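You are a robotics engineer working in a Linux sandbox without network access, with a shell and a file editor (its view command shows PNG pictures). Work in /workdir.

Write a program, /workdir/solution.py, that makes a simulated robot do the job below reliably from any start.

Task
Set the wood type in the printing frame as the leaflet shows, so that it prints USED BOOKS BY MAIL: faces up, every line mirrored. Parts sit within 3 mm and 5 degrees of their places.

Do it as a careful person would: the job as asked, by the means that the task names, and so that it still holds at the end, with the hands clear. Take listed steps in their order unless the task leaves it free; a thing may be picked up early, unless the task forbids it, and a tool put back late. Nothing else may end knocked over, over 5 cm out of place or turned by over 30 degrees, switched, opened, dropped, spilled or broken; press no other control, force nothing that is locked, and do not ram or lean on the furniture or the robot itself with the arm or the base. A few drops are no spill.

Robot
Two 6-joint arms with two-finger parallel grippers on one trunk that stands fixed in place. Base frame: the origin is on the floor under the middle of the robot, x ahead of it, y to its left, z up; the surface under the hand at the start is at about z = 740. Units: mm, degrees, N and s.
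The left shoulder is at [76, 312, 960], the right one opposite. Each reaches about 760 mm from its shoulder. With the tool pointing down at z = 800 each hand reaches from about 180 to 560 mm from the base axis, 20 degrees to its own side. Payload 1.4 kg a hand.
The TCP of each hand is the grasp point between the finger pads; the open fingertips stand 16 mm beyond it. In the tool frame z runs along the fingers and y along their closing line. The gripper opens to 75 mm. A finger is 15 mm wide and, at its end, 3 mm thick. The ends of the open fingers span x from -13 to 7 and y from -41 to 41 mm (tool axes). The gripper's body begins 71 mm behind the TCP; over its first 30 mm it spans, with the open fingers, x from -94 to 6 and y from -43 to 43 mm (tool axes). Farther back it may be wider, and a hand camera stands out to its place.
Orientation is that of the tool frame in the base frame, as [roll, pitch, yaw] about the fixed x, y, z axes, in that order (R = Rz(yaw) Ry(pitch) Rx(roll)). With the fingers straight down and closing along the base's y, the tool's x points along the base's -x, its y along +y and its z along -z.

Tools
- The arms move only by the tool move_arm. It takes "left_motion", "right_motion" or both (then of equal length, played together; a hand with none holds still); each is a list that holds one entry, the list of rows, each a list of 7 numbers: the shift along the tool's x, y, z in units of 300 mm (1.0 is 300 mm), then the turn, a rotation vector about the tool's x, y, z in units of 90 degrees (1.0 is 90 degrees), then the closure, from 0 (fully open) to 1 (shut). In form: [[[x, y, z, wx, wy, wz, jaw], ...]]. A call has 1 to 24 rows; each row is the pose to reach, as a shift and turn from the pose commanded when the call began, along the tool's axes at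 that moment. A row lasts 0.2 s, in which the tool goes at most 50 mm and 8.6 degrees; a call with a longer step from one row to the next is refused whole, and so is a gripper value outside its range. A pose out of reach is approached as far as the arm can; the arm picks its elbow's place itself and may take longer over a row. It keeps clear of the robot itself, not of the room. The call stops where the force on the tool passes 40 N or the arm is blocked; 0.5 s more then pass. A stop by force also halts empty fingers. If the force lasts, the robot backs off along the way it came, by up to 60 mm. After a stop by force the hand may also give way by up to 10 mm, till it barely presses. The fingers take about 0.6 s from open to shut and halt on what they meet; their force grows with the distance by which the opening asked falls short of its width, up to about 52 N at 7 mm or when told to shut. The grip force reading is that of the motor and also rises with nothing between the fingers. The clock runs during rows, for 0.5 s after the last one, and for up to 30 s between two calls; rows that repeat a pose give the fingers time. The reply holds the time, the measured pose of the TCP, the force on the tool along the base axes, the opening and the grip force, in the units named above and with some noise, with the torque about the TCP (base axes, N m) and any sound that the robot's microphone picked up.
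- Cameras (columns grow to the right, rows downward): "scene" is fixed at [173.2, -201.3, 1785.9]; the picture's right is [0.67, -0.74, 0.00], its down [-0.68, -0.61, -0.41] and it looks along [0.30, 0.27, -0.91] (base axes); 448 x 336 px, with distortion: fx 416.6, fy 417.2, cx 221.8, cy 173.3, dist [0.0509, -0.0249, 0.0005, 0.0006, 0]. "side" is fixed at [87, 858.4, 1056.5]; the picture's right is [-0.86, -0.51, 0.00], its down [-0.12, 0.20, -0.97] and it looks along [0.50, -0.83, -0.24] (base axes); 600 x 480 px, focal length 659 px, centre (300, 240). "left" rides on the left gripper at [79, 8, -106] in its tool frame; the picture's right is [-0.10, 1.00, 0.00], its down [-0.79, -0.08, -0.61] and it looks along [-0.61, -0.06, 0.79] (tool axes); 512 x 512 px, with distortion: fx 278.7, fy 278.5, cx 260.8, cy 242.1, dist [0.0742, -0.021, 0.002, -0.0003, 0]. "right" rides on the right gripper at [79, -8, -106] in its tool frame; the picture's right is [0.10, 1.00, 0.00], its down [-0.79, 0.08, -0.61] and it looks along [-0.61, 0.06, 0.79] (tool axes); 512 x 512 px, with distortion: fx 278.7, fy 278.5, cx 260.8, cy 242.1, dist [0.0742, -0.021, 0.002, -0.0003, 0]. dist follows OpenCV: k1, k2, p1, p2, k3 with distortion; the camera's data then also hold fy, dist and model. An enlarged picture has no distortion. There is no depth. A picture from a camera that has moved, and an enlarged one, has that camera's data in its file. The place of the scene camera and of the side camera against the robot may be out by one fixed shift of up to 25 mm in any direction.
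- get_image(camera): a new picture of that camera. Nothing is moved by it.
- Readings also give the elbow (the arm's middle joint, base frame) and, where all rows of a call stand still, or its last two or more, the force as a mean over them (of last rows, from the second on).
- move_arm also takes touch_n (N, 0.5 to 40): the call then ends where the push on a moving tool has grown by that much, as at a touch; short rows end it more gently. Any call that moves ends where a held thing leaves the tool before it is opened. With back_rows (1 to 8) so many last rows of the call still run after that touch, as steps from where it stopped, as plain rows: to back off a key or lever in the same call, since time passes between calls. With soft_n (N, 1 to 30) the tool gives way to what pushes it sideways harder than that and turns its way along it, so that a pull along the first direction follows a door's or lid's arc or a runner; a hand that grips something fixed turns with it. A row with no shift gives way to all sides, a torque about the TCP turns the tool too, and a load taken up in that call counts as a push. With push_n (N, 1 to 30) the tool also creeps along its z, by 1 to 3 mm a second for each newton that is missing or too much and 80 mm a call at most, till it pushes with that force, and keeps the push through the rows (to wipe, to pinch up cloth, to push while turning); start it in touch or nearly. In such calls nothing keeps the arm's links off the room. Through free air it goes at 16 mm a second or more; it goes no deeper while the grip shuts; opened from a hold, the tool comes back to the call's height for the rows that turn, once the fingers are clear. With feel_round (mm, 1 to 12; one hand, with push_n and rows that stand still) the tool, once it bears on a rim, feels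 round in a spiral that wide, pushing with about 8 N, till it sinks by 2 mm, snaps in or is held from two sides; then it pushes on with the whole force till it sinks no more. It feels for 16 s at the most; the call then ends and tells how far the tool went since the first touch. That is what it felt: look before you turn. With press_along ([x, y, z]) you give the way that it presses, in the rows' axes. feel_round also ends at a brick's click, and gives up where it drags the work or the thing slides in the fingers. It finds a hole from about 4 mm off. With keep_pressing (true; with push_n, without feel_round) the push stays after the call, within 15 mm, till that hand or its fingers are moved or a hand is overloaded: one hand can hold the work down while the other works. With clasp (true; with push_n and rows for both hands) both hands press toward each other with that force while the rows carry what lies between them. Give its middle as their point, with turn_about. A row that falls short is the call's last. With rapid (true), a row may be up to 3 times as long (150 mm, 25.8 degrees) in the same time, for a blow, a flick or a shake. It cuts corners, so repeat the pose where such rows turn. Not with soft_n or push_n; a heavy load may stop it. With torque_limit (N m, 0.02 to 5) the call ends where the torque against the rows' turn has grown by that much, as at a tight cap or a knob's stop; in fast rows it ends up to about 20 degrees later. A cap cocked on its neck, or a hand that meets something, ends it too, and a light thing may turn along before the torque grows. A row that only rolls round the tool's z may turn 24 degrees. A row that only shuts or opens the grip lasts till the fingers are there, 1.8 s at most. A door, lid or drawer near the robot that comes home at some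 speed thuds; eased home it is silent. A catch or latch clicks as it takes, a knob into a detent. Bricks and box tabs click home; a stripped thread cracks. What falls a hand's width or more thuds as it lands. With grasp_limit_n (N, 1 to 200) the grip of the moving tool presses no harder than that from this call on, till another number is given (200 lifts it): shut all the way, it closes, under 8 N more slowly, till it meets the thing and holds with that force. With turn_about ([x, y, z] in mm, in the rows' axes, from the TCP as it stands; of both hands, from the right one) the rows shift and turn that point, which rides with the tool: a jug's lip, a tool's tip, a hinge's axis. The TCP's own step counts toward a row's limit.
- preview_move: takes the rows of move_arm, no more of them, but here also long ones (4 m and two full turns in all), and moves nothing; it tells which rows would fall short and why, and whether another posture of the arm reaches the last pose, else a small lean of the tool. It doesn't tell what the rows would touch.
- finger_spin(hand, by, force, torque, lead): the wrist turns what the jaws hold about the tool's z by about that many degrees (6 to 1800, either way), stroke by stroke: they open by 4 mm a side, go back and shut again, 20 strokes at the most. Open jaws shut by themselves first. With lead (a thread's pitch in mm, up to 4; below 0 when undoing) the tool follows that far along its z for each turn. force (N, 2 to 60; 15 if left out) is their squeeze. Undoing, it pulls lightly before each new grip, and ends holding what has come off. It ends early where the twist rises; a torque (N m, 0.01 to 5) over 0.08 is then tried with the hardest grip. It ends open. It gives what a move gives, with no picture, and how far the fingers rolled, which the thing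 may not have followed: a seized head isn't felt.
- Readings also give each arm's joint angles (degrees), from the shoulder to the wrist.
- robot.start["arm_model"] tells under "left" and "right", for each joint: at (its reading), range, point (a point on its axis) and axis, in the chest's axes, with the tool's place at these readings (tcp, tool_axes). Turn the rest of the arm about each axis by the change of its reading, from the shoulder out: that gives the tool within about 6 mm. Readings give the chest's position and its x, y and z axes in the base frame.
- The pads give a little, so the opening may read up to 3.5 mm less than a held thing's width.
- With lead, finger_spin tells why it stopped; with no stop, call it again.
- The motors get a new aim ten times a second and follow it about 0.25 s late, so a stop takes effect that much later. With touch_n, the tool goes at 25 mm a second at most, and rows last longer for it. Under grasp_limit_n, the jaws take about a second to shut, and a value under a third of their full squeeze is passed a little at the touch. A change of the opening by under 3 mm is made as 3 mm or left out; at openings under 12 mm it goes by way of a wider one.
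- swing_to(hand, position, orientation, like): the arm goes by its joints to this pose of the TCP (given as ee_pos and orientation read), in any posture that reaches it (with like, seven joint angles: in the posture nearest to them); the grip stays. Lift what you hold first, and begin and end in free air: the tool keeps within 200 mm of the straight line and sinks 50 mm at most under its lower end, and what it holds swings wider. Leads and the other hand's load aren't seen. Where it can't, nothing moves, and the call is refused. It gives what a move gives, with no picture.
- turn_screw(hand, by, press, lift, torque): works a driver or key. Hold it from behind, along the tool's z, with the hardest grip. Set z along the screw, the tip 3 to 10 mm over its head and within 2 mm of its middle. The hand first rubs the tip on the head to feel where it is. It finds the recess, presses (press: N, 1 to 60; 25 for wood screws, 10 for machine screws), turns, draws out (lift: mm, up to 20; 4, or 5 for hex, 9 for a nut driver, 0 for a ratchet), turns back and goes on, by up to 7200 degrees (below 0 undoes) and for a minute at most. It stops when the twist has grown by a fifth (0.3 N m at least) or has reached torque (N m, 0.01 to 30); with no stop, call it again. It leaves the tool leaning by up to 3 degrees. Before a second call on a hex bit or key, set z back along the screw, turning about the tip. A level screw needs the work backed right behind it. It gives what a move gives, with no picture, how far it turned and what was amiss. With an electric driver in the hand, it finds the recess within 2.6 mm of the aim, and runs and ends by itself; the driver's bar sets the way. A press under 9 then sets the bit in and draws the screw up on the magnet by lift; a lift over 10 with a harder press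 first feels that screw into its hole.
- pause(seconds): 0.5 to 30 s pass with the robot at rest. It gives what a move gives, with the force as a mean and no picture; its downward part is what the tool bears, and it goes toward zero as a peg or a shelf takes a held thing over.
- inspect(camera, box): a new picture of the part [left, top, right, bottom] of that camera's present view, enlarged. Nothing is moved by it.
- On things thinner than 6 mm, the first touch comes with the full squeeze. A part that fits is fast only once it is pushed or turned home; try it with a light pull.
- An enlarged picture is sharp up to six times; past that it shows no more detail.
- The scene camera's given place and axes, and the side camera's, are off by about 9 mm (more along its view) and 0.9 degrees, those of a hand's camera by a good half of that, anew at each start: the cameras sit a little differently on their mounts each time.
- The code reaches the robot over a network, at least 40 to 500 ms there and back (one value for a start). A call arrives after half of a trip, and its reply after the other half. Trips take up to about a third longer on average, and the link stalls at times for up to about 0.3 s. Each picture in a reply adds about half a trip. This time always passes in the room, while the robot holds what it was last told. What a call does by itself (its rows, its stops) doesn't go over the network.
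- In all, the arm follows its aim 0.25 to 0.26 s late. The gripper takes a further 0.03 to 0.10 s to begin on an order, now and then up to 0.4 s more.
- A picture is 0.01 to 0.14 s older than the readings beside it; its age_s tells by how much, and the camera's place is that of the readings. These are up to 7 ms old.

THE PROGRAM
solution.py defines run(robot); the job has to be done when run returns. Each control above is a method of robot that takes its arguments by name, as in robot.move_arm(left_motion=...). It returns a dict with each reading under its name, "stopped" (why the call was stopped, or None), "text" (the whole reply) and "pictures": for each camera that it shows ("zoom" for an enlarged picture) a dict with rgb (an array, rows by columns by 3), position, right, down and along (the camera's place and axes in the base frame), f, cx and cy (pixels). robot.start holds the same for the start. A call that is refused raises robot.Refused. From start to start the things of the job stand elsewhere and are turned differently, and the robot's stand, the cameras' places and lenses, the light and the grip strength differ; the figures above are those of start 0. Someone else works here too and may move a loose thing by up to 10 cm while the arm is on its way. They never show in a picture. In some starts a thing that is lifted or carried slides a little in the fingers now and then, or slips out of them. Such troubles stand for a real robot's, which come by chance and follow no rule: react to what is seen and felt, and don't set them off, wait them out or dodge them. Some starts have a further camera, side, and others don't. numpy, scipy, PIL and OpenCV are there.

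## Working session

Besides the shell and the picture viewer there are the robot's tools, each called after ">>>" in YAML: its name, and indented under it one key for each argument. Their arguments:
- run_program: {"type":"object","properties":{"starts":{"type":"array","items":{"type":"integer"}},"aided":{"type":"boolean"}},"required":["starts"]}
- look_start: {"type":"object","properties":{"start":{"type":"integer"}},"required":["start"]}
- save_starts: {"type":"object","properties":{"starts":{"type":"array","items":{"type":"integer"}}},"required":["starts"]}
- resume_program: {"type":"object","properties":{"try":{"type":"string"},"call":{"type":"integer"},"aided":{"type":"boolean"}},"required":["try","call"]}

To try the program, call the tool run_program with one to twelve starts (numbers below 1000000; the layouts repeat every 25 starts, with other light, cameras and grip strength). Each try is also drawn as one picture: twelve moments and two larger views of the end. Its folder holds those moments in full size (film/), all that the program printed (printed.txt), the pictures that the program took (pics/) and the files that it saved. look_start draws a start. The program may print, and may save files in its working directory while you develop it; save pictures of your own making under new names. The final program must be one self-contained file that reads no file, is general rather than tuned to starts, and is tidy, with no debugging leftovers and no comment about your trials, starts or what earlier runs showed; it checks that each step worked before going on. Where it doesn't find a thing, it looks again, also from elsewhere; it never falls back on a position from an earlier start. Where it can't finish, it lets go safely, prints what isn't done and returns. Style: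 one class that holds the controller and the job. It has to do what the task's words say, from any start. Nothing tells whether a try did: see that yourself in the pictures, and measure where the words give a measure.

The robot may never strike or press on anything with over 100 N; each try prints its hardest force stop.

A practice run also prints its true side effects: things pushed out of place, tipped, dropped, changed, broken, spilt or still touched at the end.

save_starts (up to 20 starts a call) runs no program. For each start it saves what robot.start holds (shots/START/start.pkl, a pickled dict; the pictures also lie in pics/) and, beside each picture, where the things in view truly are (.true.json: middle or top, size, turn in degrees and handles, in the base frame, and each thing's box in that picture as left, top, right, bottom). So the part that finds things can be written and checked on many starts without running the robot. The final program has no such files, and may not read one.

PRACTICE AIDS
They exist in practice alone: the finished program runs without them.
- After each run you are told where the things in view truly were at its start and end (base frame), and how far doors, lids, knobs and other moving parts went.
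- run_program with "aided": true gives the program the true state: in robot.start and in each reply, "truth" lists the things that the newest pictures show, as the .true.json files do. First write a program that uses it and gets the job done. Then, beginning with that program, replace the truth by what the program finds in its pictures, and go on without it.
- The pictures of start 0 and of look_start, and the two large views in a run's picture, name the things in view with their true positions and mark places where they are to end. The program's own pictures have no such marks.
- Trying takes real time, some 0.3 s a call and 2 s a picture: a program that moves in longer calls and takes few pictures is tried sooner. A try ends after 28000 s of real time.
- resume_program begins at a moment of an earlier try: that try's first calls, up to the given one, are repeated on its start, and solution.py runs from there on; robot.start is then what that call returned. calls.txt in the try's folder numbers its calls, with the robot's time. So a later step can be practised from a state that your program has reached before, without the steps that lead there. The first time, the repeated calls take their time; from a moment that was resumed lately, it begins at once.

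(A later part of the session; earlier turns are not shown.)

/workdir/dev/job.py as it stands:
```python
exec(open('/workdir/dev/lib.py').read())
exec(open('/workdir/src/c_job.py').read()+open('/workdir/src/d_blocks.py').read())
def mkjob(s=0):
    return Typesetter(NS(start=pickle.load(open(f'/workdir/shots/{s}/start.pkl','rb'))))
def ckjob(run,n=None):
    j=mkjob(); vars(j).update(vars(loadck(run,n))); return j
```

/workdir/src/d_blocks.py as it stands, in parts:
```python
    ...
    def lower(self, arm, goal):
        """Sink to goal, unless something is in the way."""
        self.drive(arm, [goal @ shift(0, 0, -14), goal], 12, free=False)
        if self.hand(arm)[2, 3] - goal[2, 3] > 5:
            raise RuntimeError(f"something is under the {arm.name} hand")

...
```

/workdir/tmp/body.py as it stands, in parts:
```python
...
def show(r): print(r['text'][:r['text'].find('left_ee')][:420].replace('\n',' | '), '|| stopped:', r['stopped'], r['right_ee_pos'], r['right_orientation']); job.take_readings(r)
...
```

```bash
cd /workdir && cut -c1-150 src/a_geom.py; dev/build.sh; awk 'length>120' solution.py | wc -l; python3 -m pyflakes solution.py 2>&1 | head; wc -l solution.py
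```

```text
"""Sets wood type in a printing frame so that it prints USED BOOKS BY MAIL.

Lengths are in mm. A pose is a 4 x 4 matrix. The frame's x runs along its rows and its y toward
the HEAD rail; a block's x runs across its letter, its y toward the letter's top, its z to the face.
"""
from collections import Counter
from itertools import islice, product
from types import SimpleNamespace as NS

import cv2
import numpy as np
from numpy.linalg import inv, norm
from scipy.optimize import least_squares
from scipy.spatial.transform import Rotation

# The forme as the leaflet shows it from above: each row's y, its blocks' depth, letters and widths.
LINES = [(58.6, 36, "*DESU*", (32, 27, 21, 24, 28, 32)),
         (0.0, 48, "SKOOB", (29, 33, 35, 35, 32)),
         (-58.6, 36, "LIAM YB", (22, 13, 29, 34, 15, 26, 25))]
SYMMETRIC = "*OI "
BODY_H, TYPE_H = 20.0, 23.0
FLOOR, RIM, WALL, HALF_ROW = 7.0, 19.0, 14.0, 83.0
PLAY, ROW_PLAY = 0.6, 2.0           # the room that a row leaves across and along it
TABLE = 740.0

# Mirrored outlines, in per cent of the half size of the letter.
GLYPHS = {
    "*": "0,-93 -28,-44 -89,-46 -56,0 -89,46 -28,44 0,93 28,44 89,46 56,0 89,-46 28,-44",
    "A": "-100,-100 -63,100 63,100 100,-100 29,-100 23,-68 -23,-68 -29,-100/-17,-35 17,-35 0,70",
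    "B": "-68,-91 -89,-76 -100,-49 -100,-25 -92,-6 -78,5 -55,11 -83,21 -95,34 -95,64 -85,82 -64,94 "
         "-34,100 100,100 100,-100 -21,-100 -46,-97/20,-66 20,-7 -10,-8 -20,-17 -20,-52 -12,-62/"
         "20,24 20,69 -4,69 -15,63 -15,33 -5,25",
    "D": "-78,-87 -95,-66 -100,-39 -100,61 -89,80 -68,93 -36,100 100,100 100,-100 -25,-100 -51,-97/"
         "18,-65 18,66 -12,63 -20,51 -20,-54 -12,-62",
    "E": "-100,-100 -100,-61 -1,-61 -1,-15 -90,-15 -90,23 -1,23 -1,61 -94,61 -94,100 100,100 100,-100",
    "I": "-100,-100 -100,100 100,100 100,-100",
    "K": "-100,-100 -48,8 -90,100 -13,100 23,22 23,100 100,100 100,-100 23,-100 23,-8 -20,-100",
    "L": "-100,-100 -100,-65 0,-65 0,100 100,100 100,-100",
    "M": "-100,-100 -100,100 -22,100 0,-24 22,100 100,100 100,-100 53,-100 53,38 23,-100 -23,-100 "
         "-53,38 -53,-100",
    "O": "-42,-97 -74,-87 -90,-73 -100,-50 -100,50 -90,75 -74,87 -42,97 0,100 42,97 74,87 90,75 "
         "100,50 100,-50 90,-73 74,-87 42,-97 0,-100/0,-64 14,-60 19,-50 19,50 14,60 0,64 -14,60 "
         "-19,50 -19,-50 -14,-60",
    "S": "-31,-100 -67,-91 -86,-78 -100,-55 -100,-28 -91,-15 -77,-3 11,41 21,53 11,63 -6,64 -16,56 "
         "-16,42 -96,42 -96,56 -84,78 -62,92 -23,100 23,100 62,92 85,80 97,61 97,39 75,15 -9,-27 "
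         "-19,-38 -19,-58 -3,-64 14,-61 19,-53 19,-25 99,-25 98,-58 85,-79 62,-92 22,-100",
    "U": "-75,-87 -93,-70 -100,-52 -100,100 -21,100 -21,-50 -14,-61 0,-64 14,-61 21,-50 21,100 "
         "100,100 100,-52 93,-70 75,-87 39,-97 0,-100 -39,-97",
    "Y": "-37,-100 -37,-33 -100,100 -23,100 0,35 23,100 100,100 37,-33 37,-100",
}

# Materials and their colours as log(red / green), log(blue / green).
GROUND, STEEL, BROWN, RED, WOOD, INK = range(6)
CHROMA = np.array([[-.3, -.15], [-.02, .05], [.26, -.2], [.95, -.12], [.23, -.5], [0, 0]])
PALE = np.array([.02, -.07])


# ---------------------------------------------------------------- geometry

def pose(R=np.eye(3), p=(0, 0, 0)):
    T = np.eye(4)
    T[:3, :3], T[:3, 3] = R, p
    return T


def shift(*p):
    return pose(p=p)


def rotation(vector):
    return cv2.Rodrigues(np.asarray(vector, float))[0]


def about(axis, degrees):
    return rotation(np.radians(degrees) * np.eye(3)["xyz".index(axis)])


def turn_of(T):
    return Rotation.from_matrix(T[:3, :3]).as_rotvec(degrees=True)


def yaw_of(T):
    return np.degrees(np.arctan2(T[1, 0] - T[0, 1], T[0, 0] + T[1, 1]))


def tilt_of(T):
    return np.degrees(np.arccos(np.clip(T[2, 2], -1, 1)))


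def apply(T, points):
    return np.asarray(points, float) @ T[:3, :3].T + T[:3, 3]


def nudge(T, d):
    """T shifted (mm) and turned (degrees) in its own axes."""
    return T @ pose(rotation(np.radians(d[3:])), d[:3])


def offset(A, B):
    """The nudge that takes A to B."""
    D = inv(A) @ B
    return np.r_[D[:3, 3], turn_of(D)]


def downward(yaw, tilt=0):
    """A hand's orientation: fingers down, then leaning away from the camera's side by tilt."""
    return about("z", yaw) @ np.diag([-1., 1., -1.]) @ about("y", -tilt)


def pinch_pose(R, point, height):
    """The hand's pose in orientation R with its pads over point and its fingertips down at height."""
    lowest = min((R @ [corner, 0, 16])[2] for corner in (-7, 6))
    return pose(R, np.r_[point - (R @ [-2, 0, 12])[:2], height - lowest])


def angle_about(axis, a, b):
    return np.arctan2(axis @ np.cross(a, b), a @ b - (a @ axis) * (b @ axis))


# ---------------------------------------------------------------- arm kinematics

JOINTS = [0, 1, 3, 4, 5, 6]
JOINT_MARGIN = np.array([10, 5, 35, 3, 10, 5])      # a nearly straight elbow may snap through
ELBOW_LEAST = np.radians(33)
BEAM_FRONT, BEAM_TOP = 182.0, 895.0
HAND = np.array([*product((10, -94), (-48, 48), (-71, -150)), *product((98,), (-20, 20), (-90, -125)),
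                 (0, -61, -90), (0, 61, -90)])


def make_chain(model, chest):
    axes = np.array(model["axis"])[JOINTS] @ chest[:3, :3].T
    axes /= norm(axes, axis=1, keepdims=True)
    points = apply(chest, np.array(model["point"])[JOINTS])
    tip = chest @ pose(Rotation.from_matrix(np.transpose(model["tool_axes"])).as_matrix(), model["tcp"])
    return NS(at=np.radians(model["at"])[JOINTS], limits=np.radians(model["range"])[JOINTS], axes=axes,
              points=points, tip=tip, wrist=points[4] + axes[4] * (axes[4] @ (points[5] - points[4])))


def forward(chain, q):
    """The tool's pose, and the lever (m) of the hand's weight about each joint."""
    T, axes, points = np.eye(4), [], []
    for axis, point, angle in zip(chain.axes, chain.points, q - chain.at):
        axes.append(T[:3, :3] @ axis)
        points.append(apply(T, point))
        R = rotation(axis * angle)
        T = T @ pose(R, point - R @ point)
    T = T @ chain.tip
    axes, reach = np.array(axes), apply(T, [-40, 0, -110]) - np.array(points)
    return T, (axes[:, 1] * reach[:, 0] - axes[:, 0] * reach[:, 1]) / 1000


def inverse(chain, T):
    """Joint angles for a pose of the tool, elbow up; the arm is stretched out if that is too far."""
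    (swivel, pitch, _, _, lean, roll), (base, shoulder, elbow, knuckle, _, _) = chain.axes, chain.points
    M = T @ inv(chain.tip)
    wrist = apply(M, chain.wrist) - base
    d1 = angle_about(swivel, chain.wrist - base, wrist)
    back = rotation(-swivel * d1)
    R = back @ M[:3, :3]
    now = angle_about(lean, pitch, roll)
    d5 = np.sign(now) * np.arccos(np.clip(pitch @ R @ roll, -1, 1)) - now
    d234 = angle_about(pitch, rotation(lean * d5) @ roll, R @ roll)
    d6 = angle_about(roll, lean, rotation(-lean * d5) @ rotation(-pitch * d234) @ R @ lean)
    span = back @ wrist + base + rotation(pitch * d234) @ (knuckle - chain.wrist) - shoulder
    upper, fore = elbow - shoulder, knuckle - elbow
    now = angle_about(pitch, upper, fore)
    cosine = (span @ span - upper @ upper - fore @ fore) / (2 * norm(upper) * norm(fore))
    d3 = np.sign(now) * np.arccos(np.clip(cosine, -1, 1)) - now
    d2 = angle_about(pitch, upper + rotation(pitch * d3) @ fore, span)
    return (chain.at + [d1, d2, d3, d234 - d2 - d3, d5, d6] + np.pi) % (2 * np.pi) - np.pi


def joint_error(chain, flaws, q):
    """True minus read joint angles: a fixed offset plus the sag under the hand's weight."""
    return np.radians(flaws[:6] + np.r_[0, flaws[6:9], 0, 0] * forward(chain, q)[1])


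def true_pose(chain, flaws, q, T):
    """Where something on the hand truly is that the readings put at T; the last flaws shift the whole arm."""
    return shift(*flaws[9:]) @ forward(chain, q + joint_error(chain, flaws, q))[0] @ inv(forward(chain, q)[0]) @ T

0
python3.13: No module named pyflakes
1839 solution.py
```

>>> run_program:
  starts: [12,13,14,15,16,17]
  aided: false

```text
start 12: the program ran to its end; ended at 1608 s after 845 calls; force stops 0; side effects: none; picture: runs/042_start12/film.png
truly, at the start (base frame, mm): printing frame middle [583.0, -41.0, 749.0], turned 90.0 degrees; star block middle [635.0, 220.0, 756.0], turned -89.0 degrees; letter u block middle [555.0, 220.0, 756.0], turned -91.0 degrees; letter s block middle [475.0, 148.0, 756.0], turned -90.0 degrees; letter e block middle [555.0, 292.0, 756.0], turned -88.0 degrees; letter d block middle [475.0, -360.0, 756.0], turned -89.0 degrees; star block middle [635.0, -288.0, 756.0], turned -89.0 degrees; large letter b block middle [475.0, 292.0, 756.0], turned -87.0 degrees; large letter o block middle [555.0, -288.0, 756.0], turned -94.0 degrees; large letter o block middle [555.0, 148.0, 756.0], turned -95.0 degrees; large letter k block middle [475.0, -432.0, 756.0], turned -86.0 degrees; large letter s block middle [635.0, 292.0, 756.0], turned -89.0 degrees; letter b block middle [475.0, 220.0, 756.0], turned -87.0 degrees; letter y block middle [475.0, -288.0, 756.0], turned -92.0 degrees; blank block middle [538.0, -340.0, 754.0], turned -120.0 degrees; letter m block middle [635.0, 148.0, 756.0], turned -93.0 degrees
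truly, at the end (base frame, mm): printing frame middle [574.0, -37.0, 749.0], turned 93.0 degrees; star block middle [512.0, 27.0, 758.0], turned -87.0 degrees; letter u block middle [513.0, -3.0, 758.0], turned 93.0 degrees; letter s block middle [515.0, -29.0, 758.0], turned 93.0 degrees; letter e block middle [516.0, -52.0, 758.0], turned 91.0 degrees; letter d block middle [517.0, -77.0, 758.0], turned 91.0 degrees; star block middle [519.0, -106.0, 758.0], turned -88.0 degrees; large letter b block middle [570.0, 28.0, 758.0], turned 93.0 degrees; large letter o block middle [574.0, -40.0, 758.0], turned -87.0 degrees; large letter o block middle [572.0, -5.0, 758.0], turned -87.0 degrees; large letter k block middle [576.0, -74.0, 758.0], turned 93.0 degrees; large letter s block middle [577.0, -105.0, 758.0], turned 93.0 degrees; letter b block middle [629.0, 36.0, 758.0], turned 93.0 degrees; letter y block middle [630.0, 10.0, 758.0], turned 93.0 degrees; blank block middle [631.0, -11.0, 756.0], turned -87.0 degrees; letter m block middle [633.0, -35.0, 758.0], turned 93.0 degrees
The type is set, and the frame stands 9 mm from where it stood.

start 13: the program ran to its end; ended at 1510 s after 820 calls; force stops 0; side effects: none; picture: runs/042_start13/film.png
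truly, at the start (base frame, mm): printing frame middle [512.0, -71.0, 749.0], turned -15.0 degrees; star block middle [635.0, 220.0, 756.0], turned -89.0 degrees; letter u block middle [531.0, 217.0, 756.0], turned -82.0 degrees; letter s block middle [475.0, 148.0, 756.0], turned -90.0 degrees; letter e block middle [555.0, 292.0, 756.0], turned -88.0 degrees; letter d block middle [475.0, -360.0, 756.0], turned -89.0 degrees; star block middle [635.0, -288.0, 756.0], turned -89.0 degrees; large letter b block middle [475.0, 292.0, 756.0], turned -87.0 degrees; large letter o block middle [555.0, -288.0, 756.0], turned -94.0 degrees; large letter o block middle [555.0, 148.0, 756.0], turned -95.0 degrees; large letter k block middle [475.0, -432.0, 756.0], turned -86.0 degrees; large letter s block middle [635.0, 292.0, 756.0], turned -89.0 degrees; letter b block middle [475.0, 220.0, 756.0], turned -87.0 degrees; letter y block middle [475.0, -288.0, 756.0], turned -92.0 degrees; blank block middle [534.0, -369.0, 754.0], turned -146.0 degrees; letter m block middle [635.0, 148.0, 756.0], turned -93.0 degrees
truly, at the end (base frame, mm): printing frame middle [506.0, -70.0, 749.0], turned -13.0 degrees; star block middle [455.0, 2.0, 758.0], turned -13.0 degrees; letter u block middle [554.0, -22.0, 758.0], turned -13.0 degrees; letter s block middle [529.0, -16.0, 758.0], turned -13.0 degrees; letter e block middle [507.0, -11.0, 758.0], turned -13.0 degrees; letter d block middle [484.0, -5.0, 758.0], turned -13.0 degrees; star block middle [583.0, -28.0, 758.0], turned -13.0 degrees; large letter b block middle [571.0, -86.0, 758.0], turned -13.0 degrees; large letter o block middle [503.0, -70.0, 758.0], turned -13.0 degrees; large letter o block middle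 [539.0, -78.0, 758.0], turned -13.0 degrees; large letter k block middle [470.0, -62.0, 758.0], turned -13.0 degrees; large letter s block middle [440.0, -55.0, 758.0], turned -13.0 degrees; letter b block middle [560.0, -144.0, 758.0], turned -13.0 degrees; letter y block middle [535.0, -137.0, 758.0], turned -13.0 degrees; blank block middle [515.0, -133.0, 756.0], turned 167.0 degrees; letter m block middle [491.0, -127.0, 758.0], turned -13.0 degrees
The type is set, and the frame stands 3 mm from where it stood.

start 14: the program ran to its end; ended at 1873 s after 836 calls; force stops 0; side effects: none; picture: runs/042_start14/film.png
truly, at the start (base frame, mm): printing frame middle [516.0, 75.0, 749.0], turned -131.0 degrees; star block middle [632.0, 363.0, 756.0], turned -88.0 degrees; letter u block middle [552.0, 361.0, 756.0], turned -90.0 degrees; letter s block middle [474.0, 287.0, 756.0], turned -89.0 degrees; letter e block middle [550.0, 432.0, 756.0], turned -86.0 degrees; letter d block middle [473.0, -205.0, 756.0], turned -89.0 degrees; star block middle [633.0, -133.0, 756.0], turned -89.0 degrees; large letter b block middle [470.0, 430.0, 756.0], turned -85.0 degrees; large letter o block middle [553.0, -133.0, 756.0], turned -94.0 degrees; large letter o block middle [554.0, 289.0, 756.0], turned -93.0 degrees; large letter k block middle [473.0, -277.0, 756.0], turned -86.0 degrees; large letter s block middle [630.0, 435.0, 756.0], turned -88.0 degrees; letter b block middle [472.0, 358.0, 756.0], turned -86.0 degrees; letter y block middle [473.0, -133.0, 756.0], turned -92.0 degrees; blank block middle [532.0, -216.0, 754.0], turned -147.0 degrees; letter m block middle [634.0, 291.0, 756.0], turned -92.0 degrees
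truly, at the end (base frame, mm): printing frame middle [507.0, 74.0, 749.0], turned -132.0 degrees; star block middle [594.0, 84.0, 758.0], turned -132.0 degrees; letter u block middle [527.0, 8.0, 758.0], turned -132.0 degrees; letter s block middle [544.0, 27.0, 758.0], turned -132.0 degrees; letter e block middle [559.0, 44.0, 758.0], turned -132.0 degrees; letter d block middle [575.0, 62.0, 758.0], turned -132.0 degrees; star block middle [507.0, -15.0, 758.0], turned -132.0 degrees; large letter b block middle [463.0, 24.0, 758.0], turned -132.0 degrees; large letter o block middle [485.0, 49.0, 758.0], turned -132.0 degrees; large letter o block middle [510.0, 76.0, 758.0], turned -132.0 degrees; large letter k block middle [532.0, 102.0, 758.0], turned -132.0 degrees; large letter s block middle [553.0, 125.0, 758.0], turned -132.0 degrees; letter b block middle [417.0, 61.0, 758.0], turned -132.0 degrees; letter y block middle [433.0, 80.0, 758.0], turned -132.0 degrees; blank block middle [447.0, 95.0, 756.0], turned -132.0 degrees; letter m block middle [463.0, 113.0, 758.0], turned -132.0 degrees
Taking stock again: the large S block is no longer where it lay.
Taking stock again: the frame is no longer where it stood.
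Taking stock again: the large O block sits too deep between the fingers.
The type is set, and the frame stands 8 mm from where it stood.

start 15: the program ran to its end; ended at 1547 s after 806 calls; force stops 0; side effects: none; picture: runs/042_start15/film.png
truly, at the start (base frame, mm): printing frame middle [531.0, -19.0, 749.0], turned 110.0 degrees; star block middle [635.0, 270.0, 756.0], turned -89.0 degrees; letter u block middle [555.0, 270.0, 756.0], turned -91.0 degrees; letter s block middle [475.0, 198.0, 756.0], turned -90.0 degrees; letter e block middle [555.0, 342.0, 756.0], turned -88.0 degrees; letter d block middle [475.0, -310.0, 756.0], turned -89.0 degrees; star block middle [635.0, -238.0, 756.0], turned -89.0 degrees; large letter b block middle [475.0, 342.0, 756.0], turned -87.0 degrees; large letter o block middle [555.0, -238.0, 756.0], turned -94.0 degrees; large letter o block middle [555.0, 198.0, 756.0], turned -95.0 degrees; large letter k block middle [475.0, -382.0, 756.0], turned -86.0 degrees; large letter s block middle [635.0, 342.0, 756.0], turned -89.0 degrees; letter b block middle [475.0, 270.0, 756.0], turned -87.0 degrees; letter y block middle [475.0, -238.0, 756.0], turned -92.0 degrees; blank block middle [555.0, -310.0, 754.0], turned -89.0 degrees; letter m block middle [635.0, 198.0, 756.0], turned -93.0 degrees
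truly, at the end (base frame, mm): printing frame middle [526.0, -22.0, 749.0], turned 110.0 degrees; star block middle [448.0, 20.0, 758.0], turned -70.0 degrees; letter u block middle [458.0, -8.0, 758.0], turned 110.0 degrees; letter s block middle [467.0, -32.0, 758.0], turned 110.0 degrees; letter e block middle [475.0, -53.0, 758.0], turned 110.0 degrees; letter d block middle [483.0, -76.0, 758.0], turned 110.0 degrees; star block middle [494.0, -104.0, 758.0], turned -70.0 degrees; large letter b block middle [503.0, 41.0, 758.0], turned 111.0 degrees; large letter o block middle [527.0, -23.0, 758.0], turned -69.0 degrees; large letter o block middle [514.0, 9.0, 758.0], turned -69.0 degrees; large letter k block middle [540.0, -57.0, 758.0], turned 110.0 degrees; large letter s block middle [550.0, -86.0, 758.0], turned 110.0 degrees; letter b block middle [557.0, 64.0, 758.0], turned 110.0 degrees; letter y block middle [565.0, 40.0, 758.0], turned 110.0 degrees; blank block middle [573.0, 21.0, 756.0], turned -70.0 degrees; letter m block middle [581.0, -2.0, 758.0], turned 110.0 degrees
The type is set, and the frame stands 5 mm from where it stood.

start 16: the program ran to its end; ended at 1366 s after 760 calls; force stops 0; side effects: none; picture: runs/042_start16/film.png
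truly, at the start (base frame, mm): printing frame middle [500.0, -42.0, 749.0], turned -61.0 degrees; star block middle [635.0, 270.0, 756.0], turned -89.0 degrees; letter u block middle [583.0, 259.0, 756.0], turned 31.0 degrees; letter s block middle [475.0, 198.0, 756.0], turned -90.0 degrees; letter e block middle [555.0, 342.0, 756.0], turned -88.0 degrees; letter d block middle [475.0, -310.0, 756.0], turned -89.0 degrees; star block middle [635.0, -238.0, 756.0], turned -89.0 degrees; large letter b block middle [475.0, 342.0, 756.0], turned -87.0 degrees; large letter o block middle [555.0, -238.0, 756.0], turned -94.0 degrees; large letter o block middle [555.0, 198.0, 756.0], turned -95.0 degrees; large letter k block middle [475.0, -382.0, 756.0], turned -86.0 degrees; large letter s block middle [635.0, 342.0, 756.0], turned -89.0 degrees; letter b block middle [475.0, 270.0, 756.0], turned -87.0 degrees; letter y block middle [475.0, -238.0, 756.0], turned -92.0 degrees; blank block middle [555.0, -310.0, 754.0], turned -89.0 degrees; letter m block middle [635.0, 198.0, 756.0], turned -93.0 degrees
truly, at the end (base frame, mm): printing frame middle [497.0, -40.0, 749.0], turned -59.0 degrees; star block middle [512.0, 47.0, 758.0], turned -59.0 degrees; letter u block middle [565.0, -40.0, 758.0], turned -59.0 degrees; letter s block middle [552.0, -18.0, 758.0], turned -59.0 degrees; letter e block middle [540.0, 1.0, 758.0], turned -59.0 degrees; letter d block middle [528.0, 22.0, 758.0], turned -59.0 degrees; star block middle [580.0, -66.0, 758.0], turned -59.0 degrees; large letter b block middle [531.0, -97.0, 758.0], turned -59.0 degrees; large letter o block middle [495.0, -38.0, 758.0], turned -59.0 degrees; large letter o block middle [513.0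, -68.0, 758.0], turned -60.0 degrees; large letter k block middle [477.0, -9.0, 758.0], turned -59.0 degrees; large letter s block middle [461.0, 18.0, 758.0], turned -59.0 degrees; letter b block middle [481.0, -130.0, 758.0], turned -59.0 degrees; letter y block middle [468.0, -108.0, 758.0], turned -59.0 degrees; blank block middle [458.0, -90.0, 756.0], turned -59.0 degrees; letter m block middle [445.0, -69.0, 758.0], turned -59.0 degrees
Taking stock again: the U block is no longer where it lay.
The type is set, and the frame stands 6 mm from where it stood.

start 17: the program ran to its end; ended at 1768 s after 864 calls; force stops 0; side effects: none; picture: runs/042_start17/film.png
truly, at the start (base frame, mm): printing frame middle [504.0, -33.0, 749.0], turned 18.0 degrees; star block middle [635.0, 270.0, 756.0], turned -89.0 degrees; letter u block middle [555.0, 270.0, 756.0], turned -91.0 degrees; letter s block middle [475.0, 198.0, 756.0], turned -90.0 degrees; letter e block middle [555.0, 342.0, 756.0], turned -88.0 degrees; letter d block middle [475.0, -310.0, 756.0], turned -89.0 degrees; star block middle [635.0, -238.0, 756.0], turned -89.0 degrees; large letter b block middle [475.0, 342.0, 756.0], turned -87.0 degrees; large letter o block middle [555.0, -238.0, 756.0], turned -94.0 degrees; large letter o block middle [555.0, 198.0, 756.0], turned -95.0 degrees; large letter k block middle [475.0, -382.0, 756.0], turned -86.0 degrees; large letter s block middle [635.0, 342.0, 756.0], turned -89.0 degrees; letter b block middle [475.0, 270.0, 756.0], turned -87.0 degrees; letter y block middle [475.0, -238.0, 756.0], turned -92.0 degrees; blank block middle [525.0, -285.0, 754.0], turned 61.0 degrees; letter m block middle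 [635.0, 198.0, 756.0], turned -93.0 degrees
truly, at the end (base frame, mm): printing frame middle [492.0, -30.0, 749.0], turned 18.0 degrees; star block middle [411.0, 5.0, 758.0], turned -162.0 degrees; letter u block middle [508.0, 36.0, 758.0], turned 18.0 degrees; letter s block middle [483.0, 29.0, 758.0], turned 18.0 degrees; letter e block middle [462.0, 22.0, 758.0], turned 18.0 degrees; letter d block middle [439.0, 14.0, 758.0], turned 18.0 degrees; star block middle [536.0, 46.0, 758.0], turned -162.0 degrees; large letter b block middle [556.0, -10.0, 758.0], turned 18.0 degrees; large letter o block middle [524.0, -20.0, 758.0], turned -162.0 degrees; large letter o block middle [489.0, -31.0, 758.0], turned -162.0 degrees; large letter k block middle [457.0, -41.0, 758.0], turned 18.0 degrees; large letter s block middle [427.0, -50.0, 758.0], turned 18.0 degrees; letter b block middle [576.0, -65.0, 758.0], turned 18.0 degrees; letter y block middle [551.0, -72.0, 758.0], turned 18.0 degrees; blank block middle [532.0, -79.0, 756.0], turned 18.0 degrees; letter m block middle [508.0, -86.0, 758.0], turned 18.0 degrees
Taking stock again: the blank block cannot be brought over its slot.
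The type is set, and the frame stands 11 mm from where it stood.
```

```bash
cd /workdir && ls runs/042_start12 runs/042_start12/film; ls runs/042_start12/pics | tail -8; ls runs/042_start12/pics | wc -l; tail -30 runs/042_start12/calls.txt | cut -c1-140; cat dev/ends.py
```

```text
runs/042_start12:
calls.txt
film
film.png
pics
printed.txt
solution.py

runs/042_start12/film:
00_0s.png
01_56s.png
02_102s.png
03_173s.png
04_252s.png
05_396s.png
06_552s.png
07_802s.png
08_938s.png
09_1156s.png
10_1359s.png
11_1608s.png
896_zoom.json
896_zoom.png
898_zoom.json
898_zoom.png
900_zoom.json
900_zoom.png
905_zoom.json
905_zoom.png
416
816 1504.2 s inspect
817 1512.8 s move_arm
818 1517.8 s move_arm
819 1519.5 s move_arm
820 1519.6 s inspect
821 1529.1 s move_arm
822 1532.7 s move_arm
823 1532.8 s inspect
824 1542.3 s move_arm
825 1544.6 s move_arm
826 1544.7 s inspect
827 1550.6 s move_arm
828 1550.7 s inspect
829 1556.2 s move_arm
830 1556.3 s inspect
831 1565.5 s move_arm
832 1569.2 s move_arm
833 1569.3 s inspect
834 1572.0 s move_arm
835 1572.1 s inspect
836 1577.2 s move_arm
837 1577.3 s inspect
838 1582.9 s move_arm
839 1583.0 s inspect
840 1591.7 s move_arm
841 1596.7 s move_arm
842 1597.5 s move_arm
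843 1597.6 s inspect
844 1605.5 s move_arm
845 1608.1 s move_arm
# the last scene close-up of the forme in each run, turned so that the HEAD rail is at the top
exec(open('/workdir/dev/job.py').read())
import re
from PIL import Image
ims=[]
for run in sys.argv[1:]:
    job=ckjob(run); L=open(f'/workdir/runs/{run}/log.txt').read().split('\n')
    # last views of the slots L, I, A
    n=[int(re.match(r'\[(\d+)',l)[1]) for l in L if ' seat slot(I,' in l][-1]
    v=loadview(run,n); F=max((f for f in v.fits if f[0] is None),key=lambda f:f[4])[3]
    x,y=np.meshgrid(np.arange(-100,40,.35),np.arange(-25,-95,-.35)); P=apply(F,np.stack([x,y,0*x+FLOOR+TYPE_H-1],-1))
    im=np.clip(sample(v.rgb,project(v,P))*1.2,0,255).astype(np.uint8); cv2.putText(im,run[9:],(5,22),0,.8,(255,0,255),2); ims.append(im)
while len(ims)%3: ims.append(ims[0]*0)
Image.fromarray(np.vstack([np.hstack(ims[i:i+3]) for i in range(0,len(ims),3)])).save('/workdir/tmp/show.png')
```

View /workdir/runs/042_start12/film.png

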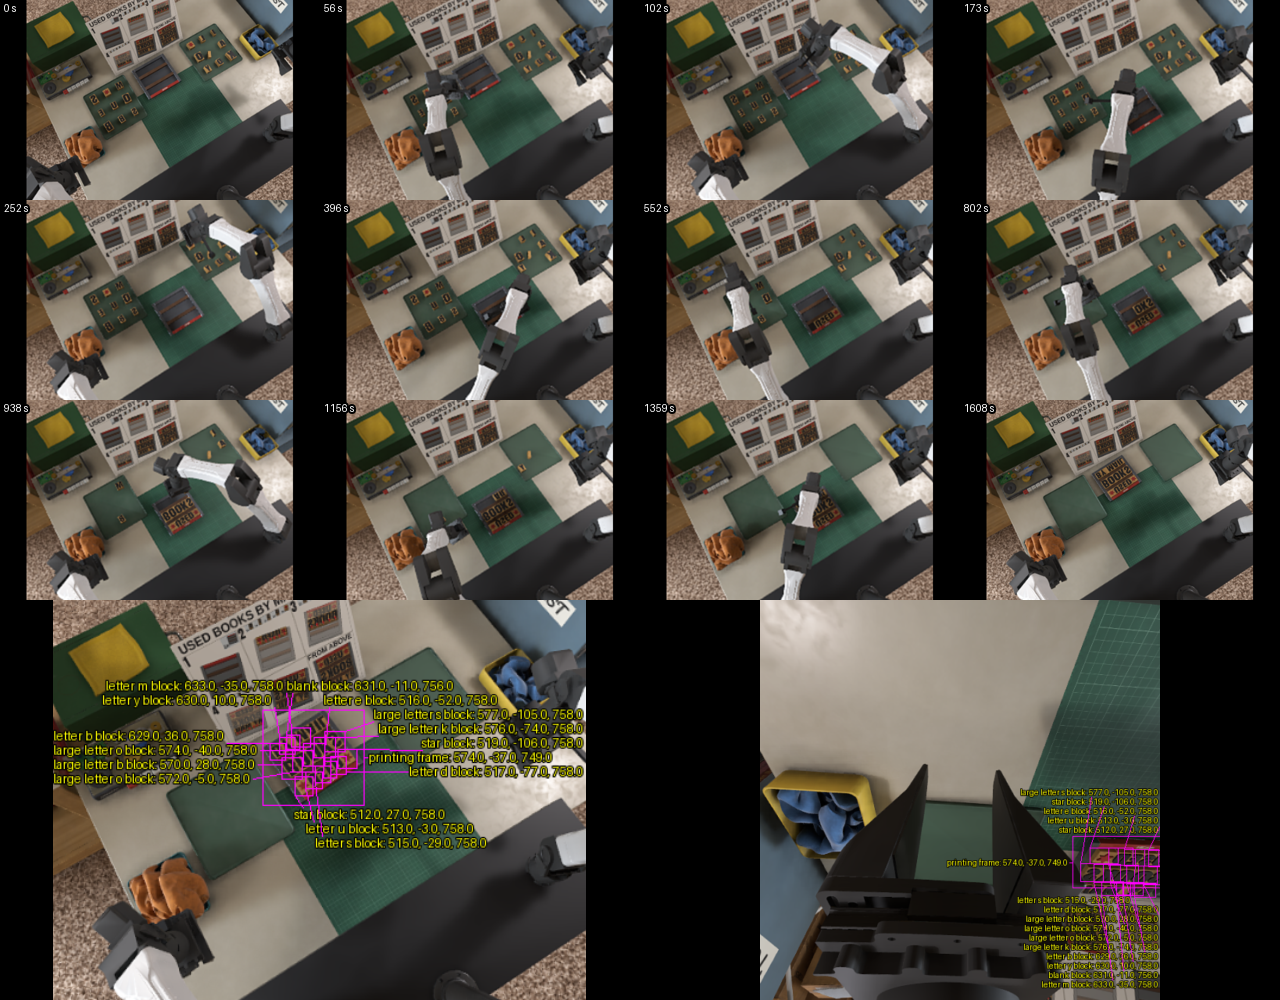

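```bash
cd /workdir && cat > dev/measure.py <<'EOF'
# measure.py < file with "NAME: truth-at-end text" lines: worst miss of the listed blocks against their slots
import re,sys,numpy as np
LINES=[(58.6,"*DESU*",(32,27,21,24,28,32),''),(0.,"SKOOB",(29,33,35,35,32),'large '),(-58.6,"LIAM YB",(22,13,29,34,15,26,25),'')]
slots=[]
for y,L,W,p in LINES:
    for k,(c,w) in enumerate(zip(L,W)):
        slots.append(({'*':'star',' ':'blank'}.get(c,p+'letter '+c.lower())+' block',sum(W[:k])+w/2-82,y,c))
for line in sys.stdin:
    if ':' not in line: continue
    name,text=line.split(':',1)
    it=[(m[0].strip(),np.array(eval(m[1])),float(m[2])) for m in re.findall(r'([a-z ]+) middle (\[.*?\]), turned (-?[\d.]+)',text)]
    F=it[0]; a=np.radians(F[2]); R=np.array([[np.cos(a),np.sin(a)],[-np.sin(a),np.cos(a)]]); w=[]; used=set()
    for n,p,t in it[1:]:
        q=R@(p-F[1])[:2]; s=min((s for s in slots if s[0]==n),key=lambda s:np.hypot(*(q-s[1:3]))); used.add(s)
        m=180 if s[3] in '*O ' else 360
        w.append((np.hypot(*(q-s[1:3])),abs((t-F[2]+m/2)%m-m/2),abs(p[2]-(756 if s[3]==' ' else 758))))
    print(name,len(used),'blocks; worst mm, deg, height',np.max(w,0).round(1))
EOF
cat > tmp/e042.txt <<'EOF'
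12: printing frame middle [574.0, -37.0, 749.0], turned 93.0 degrees; star block middle [512.0, 27.0, 758.0], turned -87.0 degrees; letter u block middle [513.0, -3.0, 758.0], turned 93.0 degrees; letter s block middle [515.0, -29.0, 758.0], turned 93.0 degrees; letter e block middle [516.0, -52.0, 758.0], turned 91.0 degrees; letter d block middle [517.0, -77.0, 758.0], turned 91.0 degrees; star block middle [519.0, -106.0, 758.0], turned -88.0 degrees; large letter b block middle [570.0, 28.0, 758.0], turned 93.0 degrees; large letter o block middle [574.0, -40.0, 758.0], turned -87.0 degrees; large letter o block middle [572.0, -5.0, 758.0], turned -87.0 degrees; large letter k block middle [576.0, -74.0, 758.0], turned 93.0 degrees; large letter s block middle [577.0, -105.0, 758.0], turned 93.0 degrees; letter b block middle [629.0, 36.0, 758.0], turned 93.0 degrees; letter y block middle [630.0, 10.0, 758.0], turned 93.0 degrees; blank block middle [631.0, -11.0, 756.0], turned -87.0 degrees; letter m block middle [633.0, -35.0, 758.0], turned 93.0 degrees
13: printing frame middle [506.0, -70.0, 749.0], turned -13.0 degrees; star block middle [455.0, 2.0, 758.0], turned -13.0 degrees; letter u block middle [554.0, -22.0, 758.0], turned -13.0 degrees; letter s block middle [529.0, -16.0, 758.0], turned -13.0 degrees; letter e block middle [507.0, -11.0, 758.0], turned -13.0 degrees; letter d block middle [484.0, -5.0, 758.0], turned -13.0 degrees; star block middle [583.0, -28.0, 758.0], turned -13.0 degrees; large letter b block middle [571.0, -86.0, 758.0], turned -13.0 degrees; large letter o block middle [503.0, -70.0, 758.0], turned -13.0 degrees; large letter o block middle [539.0, -78.0, 758.0], turned -13.0 degrees; large letter k block middle [470.0, -62.0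, 758.0], turned -13.0 degrees; large letter s block middle [440.0, -55.0, 758.0], turned -13.0 degrees; letter b block middle [560.0, -144.0, 758.0], turned -13.0 degrees; letter y block middle [535.0, -137.0, 758.0], turned -13.0 degrees; blank block middle [515.0, -133.0, 756.0], turned 167.0 degrees; letter m block middle [491.0, -127.0, 758.0], turned -13.0 degrees
14: printing frame middle [507.0, 74.0, 749.0], turned -132.0 degrees; star block middle [594.0, 84.0, 758.0], turned -132.0 degrees; letter u block middle [527.0, 8.0, 758.0], turned -132.0 degrees; letter s block middle [544.0, 27.0, 758.0], turned -132.0 degrees; letter e block middle [559.0, 44.0, 758.0], turned -132.0 degrees; letter d block middle [575.0, 62.0, 758.0], turned -132.0 degrees; star block middle [507.0, -15.0, 758.0], turned -132.0 degrees; large letter b block middle [463.0, 24.0, 758.0], turned -132.0 degrees; large letter o block middle [485.0, 49.0, 758.0], turned -132.0 degrees; large letter o block middle [510.0, 76.0, 758.0], turned -132.0 degrees; large letter k block middle [532.0, 102.0, 758.0], turned -132.0 degrees; large letter s block middle [553.0, 125.0, 758.0], turned -132.0 degrees; letter b block middle [417.0, 61.0, 758.0], turned -132.0 degrees; letter y block middle [433.0, 80.0, 758.0], turned -132.0 degrees; blank block middle [447.0, 95.0, 756.0], turned -132.0 degrees; letter m block middle [463.0, 113.0, 758.0], turned -132.0 degrees
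15: printing frame middle [526.0, -22.0, 749.0], turned 110.0 degrees; star block middle [448.0, 20.0, 758.0], turned -70.0 degrees; letter u block middle [458.0, -8.0, 758.0], turned 110.0 degrees; letter s block middle [467.0, -32.0, 758.0], turned 110.0 degrees; letter e block middle [475.0, -53.0, 758.0], turned 110.0 degrees; letter d block middle [483.0, -76.0, 758.0], turned 110.0 degrees; star block middle [494.0, -104.0, 758.0], turned -70.0 degrees; large letter b block middle [503.0, 41.0, 758.0], turned 111.0 degrees; large letter o block middle [527.0, -23.0, 758.0], turned -69.0 degrees; large letter o block middle [514.0, 9.0, 758.0], turned -69.0 degrees; large letter k block middle [540.0, -57.0, 758.0], turned 110.0 degrees; large letter s block middle [550.0, -86.0, 758.0], turned 110.0 degrees; letter b block middle [557.0, 64.0, 758.0], turned 110.0 degrees; letter y block middle [565.0, 40.0, 758.0], turned 110.0 degrees; blank block middle [573.0, 21.0, 756.0], turned -70.0 degrees; letter m block middle [581.0, -2.0, 758.0], turned 110.0 degrees
16: printing frame middle [497.0, -40.0, 749.0], turned -59.0 degrees; star block middle [512.0, 47.0, 758.0], turned -59.0 degrees; letter u block middle [565.0, -40.0, 758.0], turned -59.0 degrees; letter s block middle [552.0, -18.0, 758.0], turned -59.0 degrees; letter e block middle [540.0, 1.0, 758.0], turned -59.0 degrees; letter d block middle [528.0, 22.0, 758.0], turned -59.0 degrees; star block middle [580.0, -66.0, 758.0], turned -59.0 degrees; large letter b block middle [531.0, -97.0, 758.0], turned -59.0 degrees; large letter o block middle [495.0, -38.0, 758.0], turned -59.0 degrees; large letter o block middle [513.0, -68.0, 758.0], turned -60.0 degrees; large letter k block middle [477.0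, -9.0, 758.0], turned -59.0 degrees; large letter s block middle [461.0, 18.0, 758.0], turned -59.0 degrees; letter b block middle [481.0, -130.0, 758.0], turned -59.0 degrees; letter y block middle [468.0, -108.0, 758.0], turned -59.0 degrees; blank block middle [458.0, -90.0, 756.0], turned -59.0 degrees; letter m block middle [445.0, -69.0, 758.0], turned -59.0 degrees
17: printing frame middle [492.0, -30.0, 749.0], turned 18.0 degrees; star block middle [411.0, 5.0, 758.0], turned -162.0 degrees; letter u block middle [508.0, 36.0, 758.0], turned 18.0 degrees; letter s block middle [483.0, 29.0, 758.0], turned 18.0 degrees; letter e block middle [462.0, 22.0, 758.0], turned 18.0 degrees; letter d block middle [439.0, 14.0, 758.0], turned 18.0 degrees; star block middle [536.0, 46.0, 758.0], turned -162.0 degrees; large letter b block middle [556.0, -10.0, 758.0], turned 18.0 degrees; large letter o block middle [524.0, -20.0, 758.0], turned -162.0 degrees; large letter o block middle [489.0, -31.0, 758.0], turned -162.0 degrees; large letter k block middle [457.0, -41.0, 758.0], turned 18.0 degrees; large letter s block middle [427.0, -50.0, 758.0], turned 18.0 degrees; letter b block middle [576.0, -65.0, 758.0], turned 18.0 degrees; letter y block middle [551.0, -72.0, 758.0], turned 18.0 degrees; blank block middle [532.0, -79.0, 756.0], turned 18.0 degrees; letter m block middle [508.0, -86.0, 758.0], turned 18.0 degrees
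EOF
python3 dev/measure.py < tmp/e042.txt
cat > dev/lia.py <<'EOF'
# the close-up of the I slot from each run's last check
import sys,glob,cv2,numpy as np
ims=[]
for run in sys.argv[1:]:
    fs=sorted(glob.glob(f'/workdir/runs/{run}/pics/*_zoom.png'),key=lambda f:int(f.split('/')[-1].split('_')[0]))
    im=cv2.imread(fs[-6]); h,w=im.shape[:2]; s=min(h,w); im=im[(h-s)//2:(h+s)//2,(w-s)//2:(w+s)//2]
    im=cv2.resize(np.clip(im*1.3,0,255).astype(np.uint8),(460,460),interpolation=cv2.INTER_AREA); cv2.putText(im,run[9:],(5,22),0,.8,(255,0,255),2); ims.append(im)
while len(ims)%3: ims.append(ims[0]*0)
cv2.imwrite('/workdir/tmp/show.png',np.vstack([np.hstack(ims[i:i+3]) for i in range(0,len(ims),3)]))
EOF
python3 dev/lia.py 042_start1{2,3,4,5,6,7}
```

```text
12 15 blocks; worst mm, deg, height [1.3 2.  0. ]
13 15 blocks; worst mm, deg, height [1.5 0.  0. ]
14 15 blocks; worst mm, deg, height [1.5 0.  0. ]
15 15 blocks; worst mm, deg, height [1.7 1.  0. ]
16 15 blocks; worst mm, deg, height [1.6 1.  0. ]
17 15 blocks; worst mm, deg, height [1.3 0.  0. ]
```

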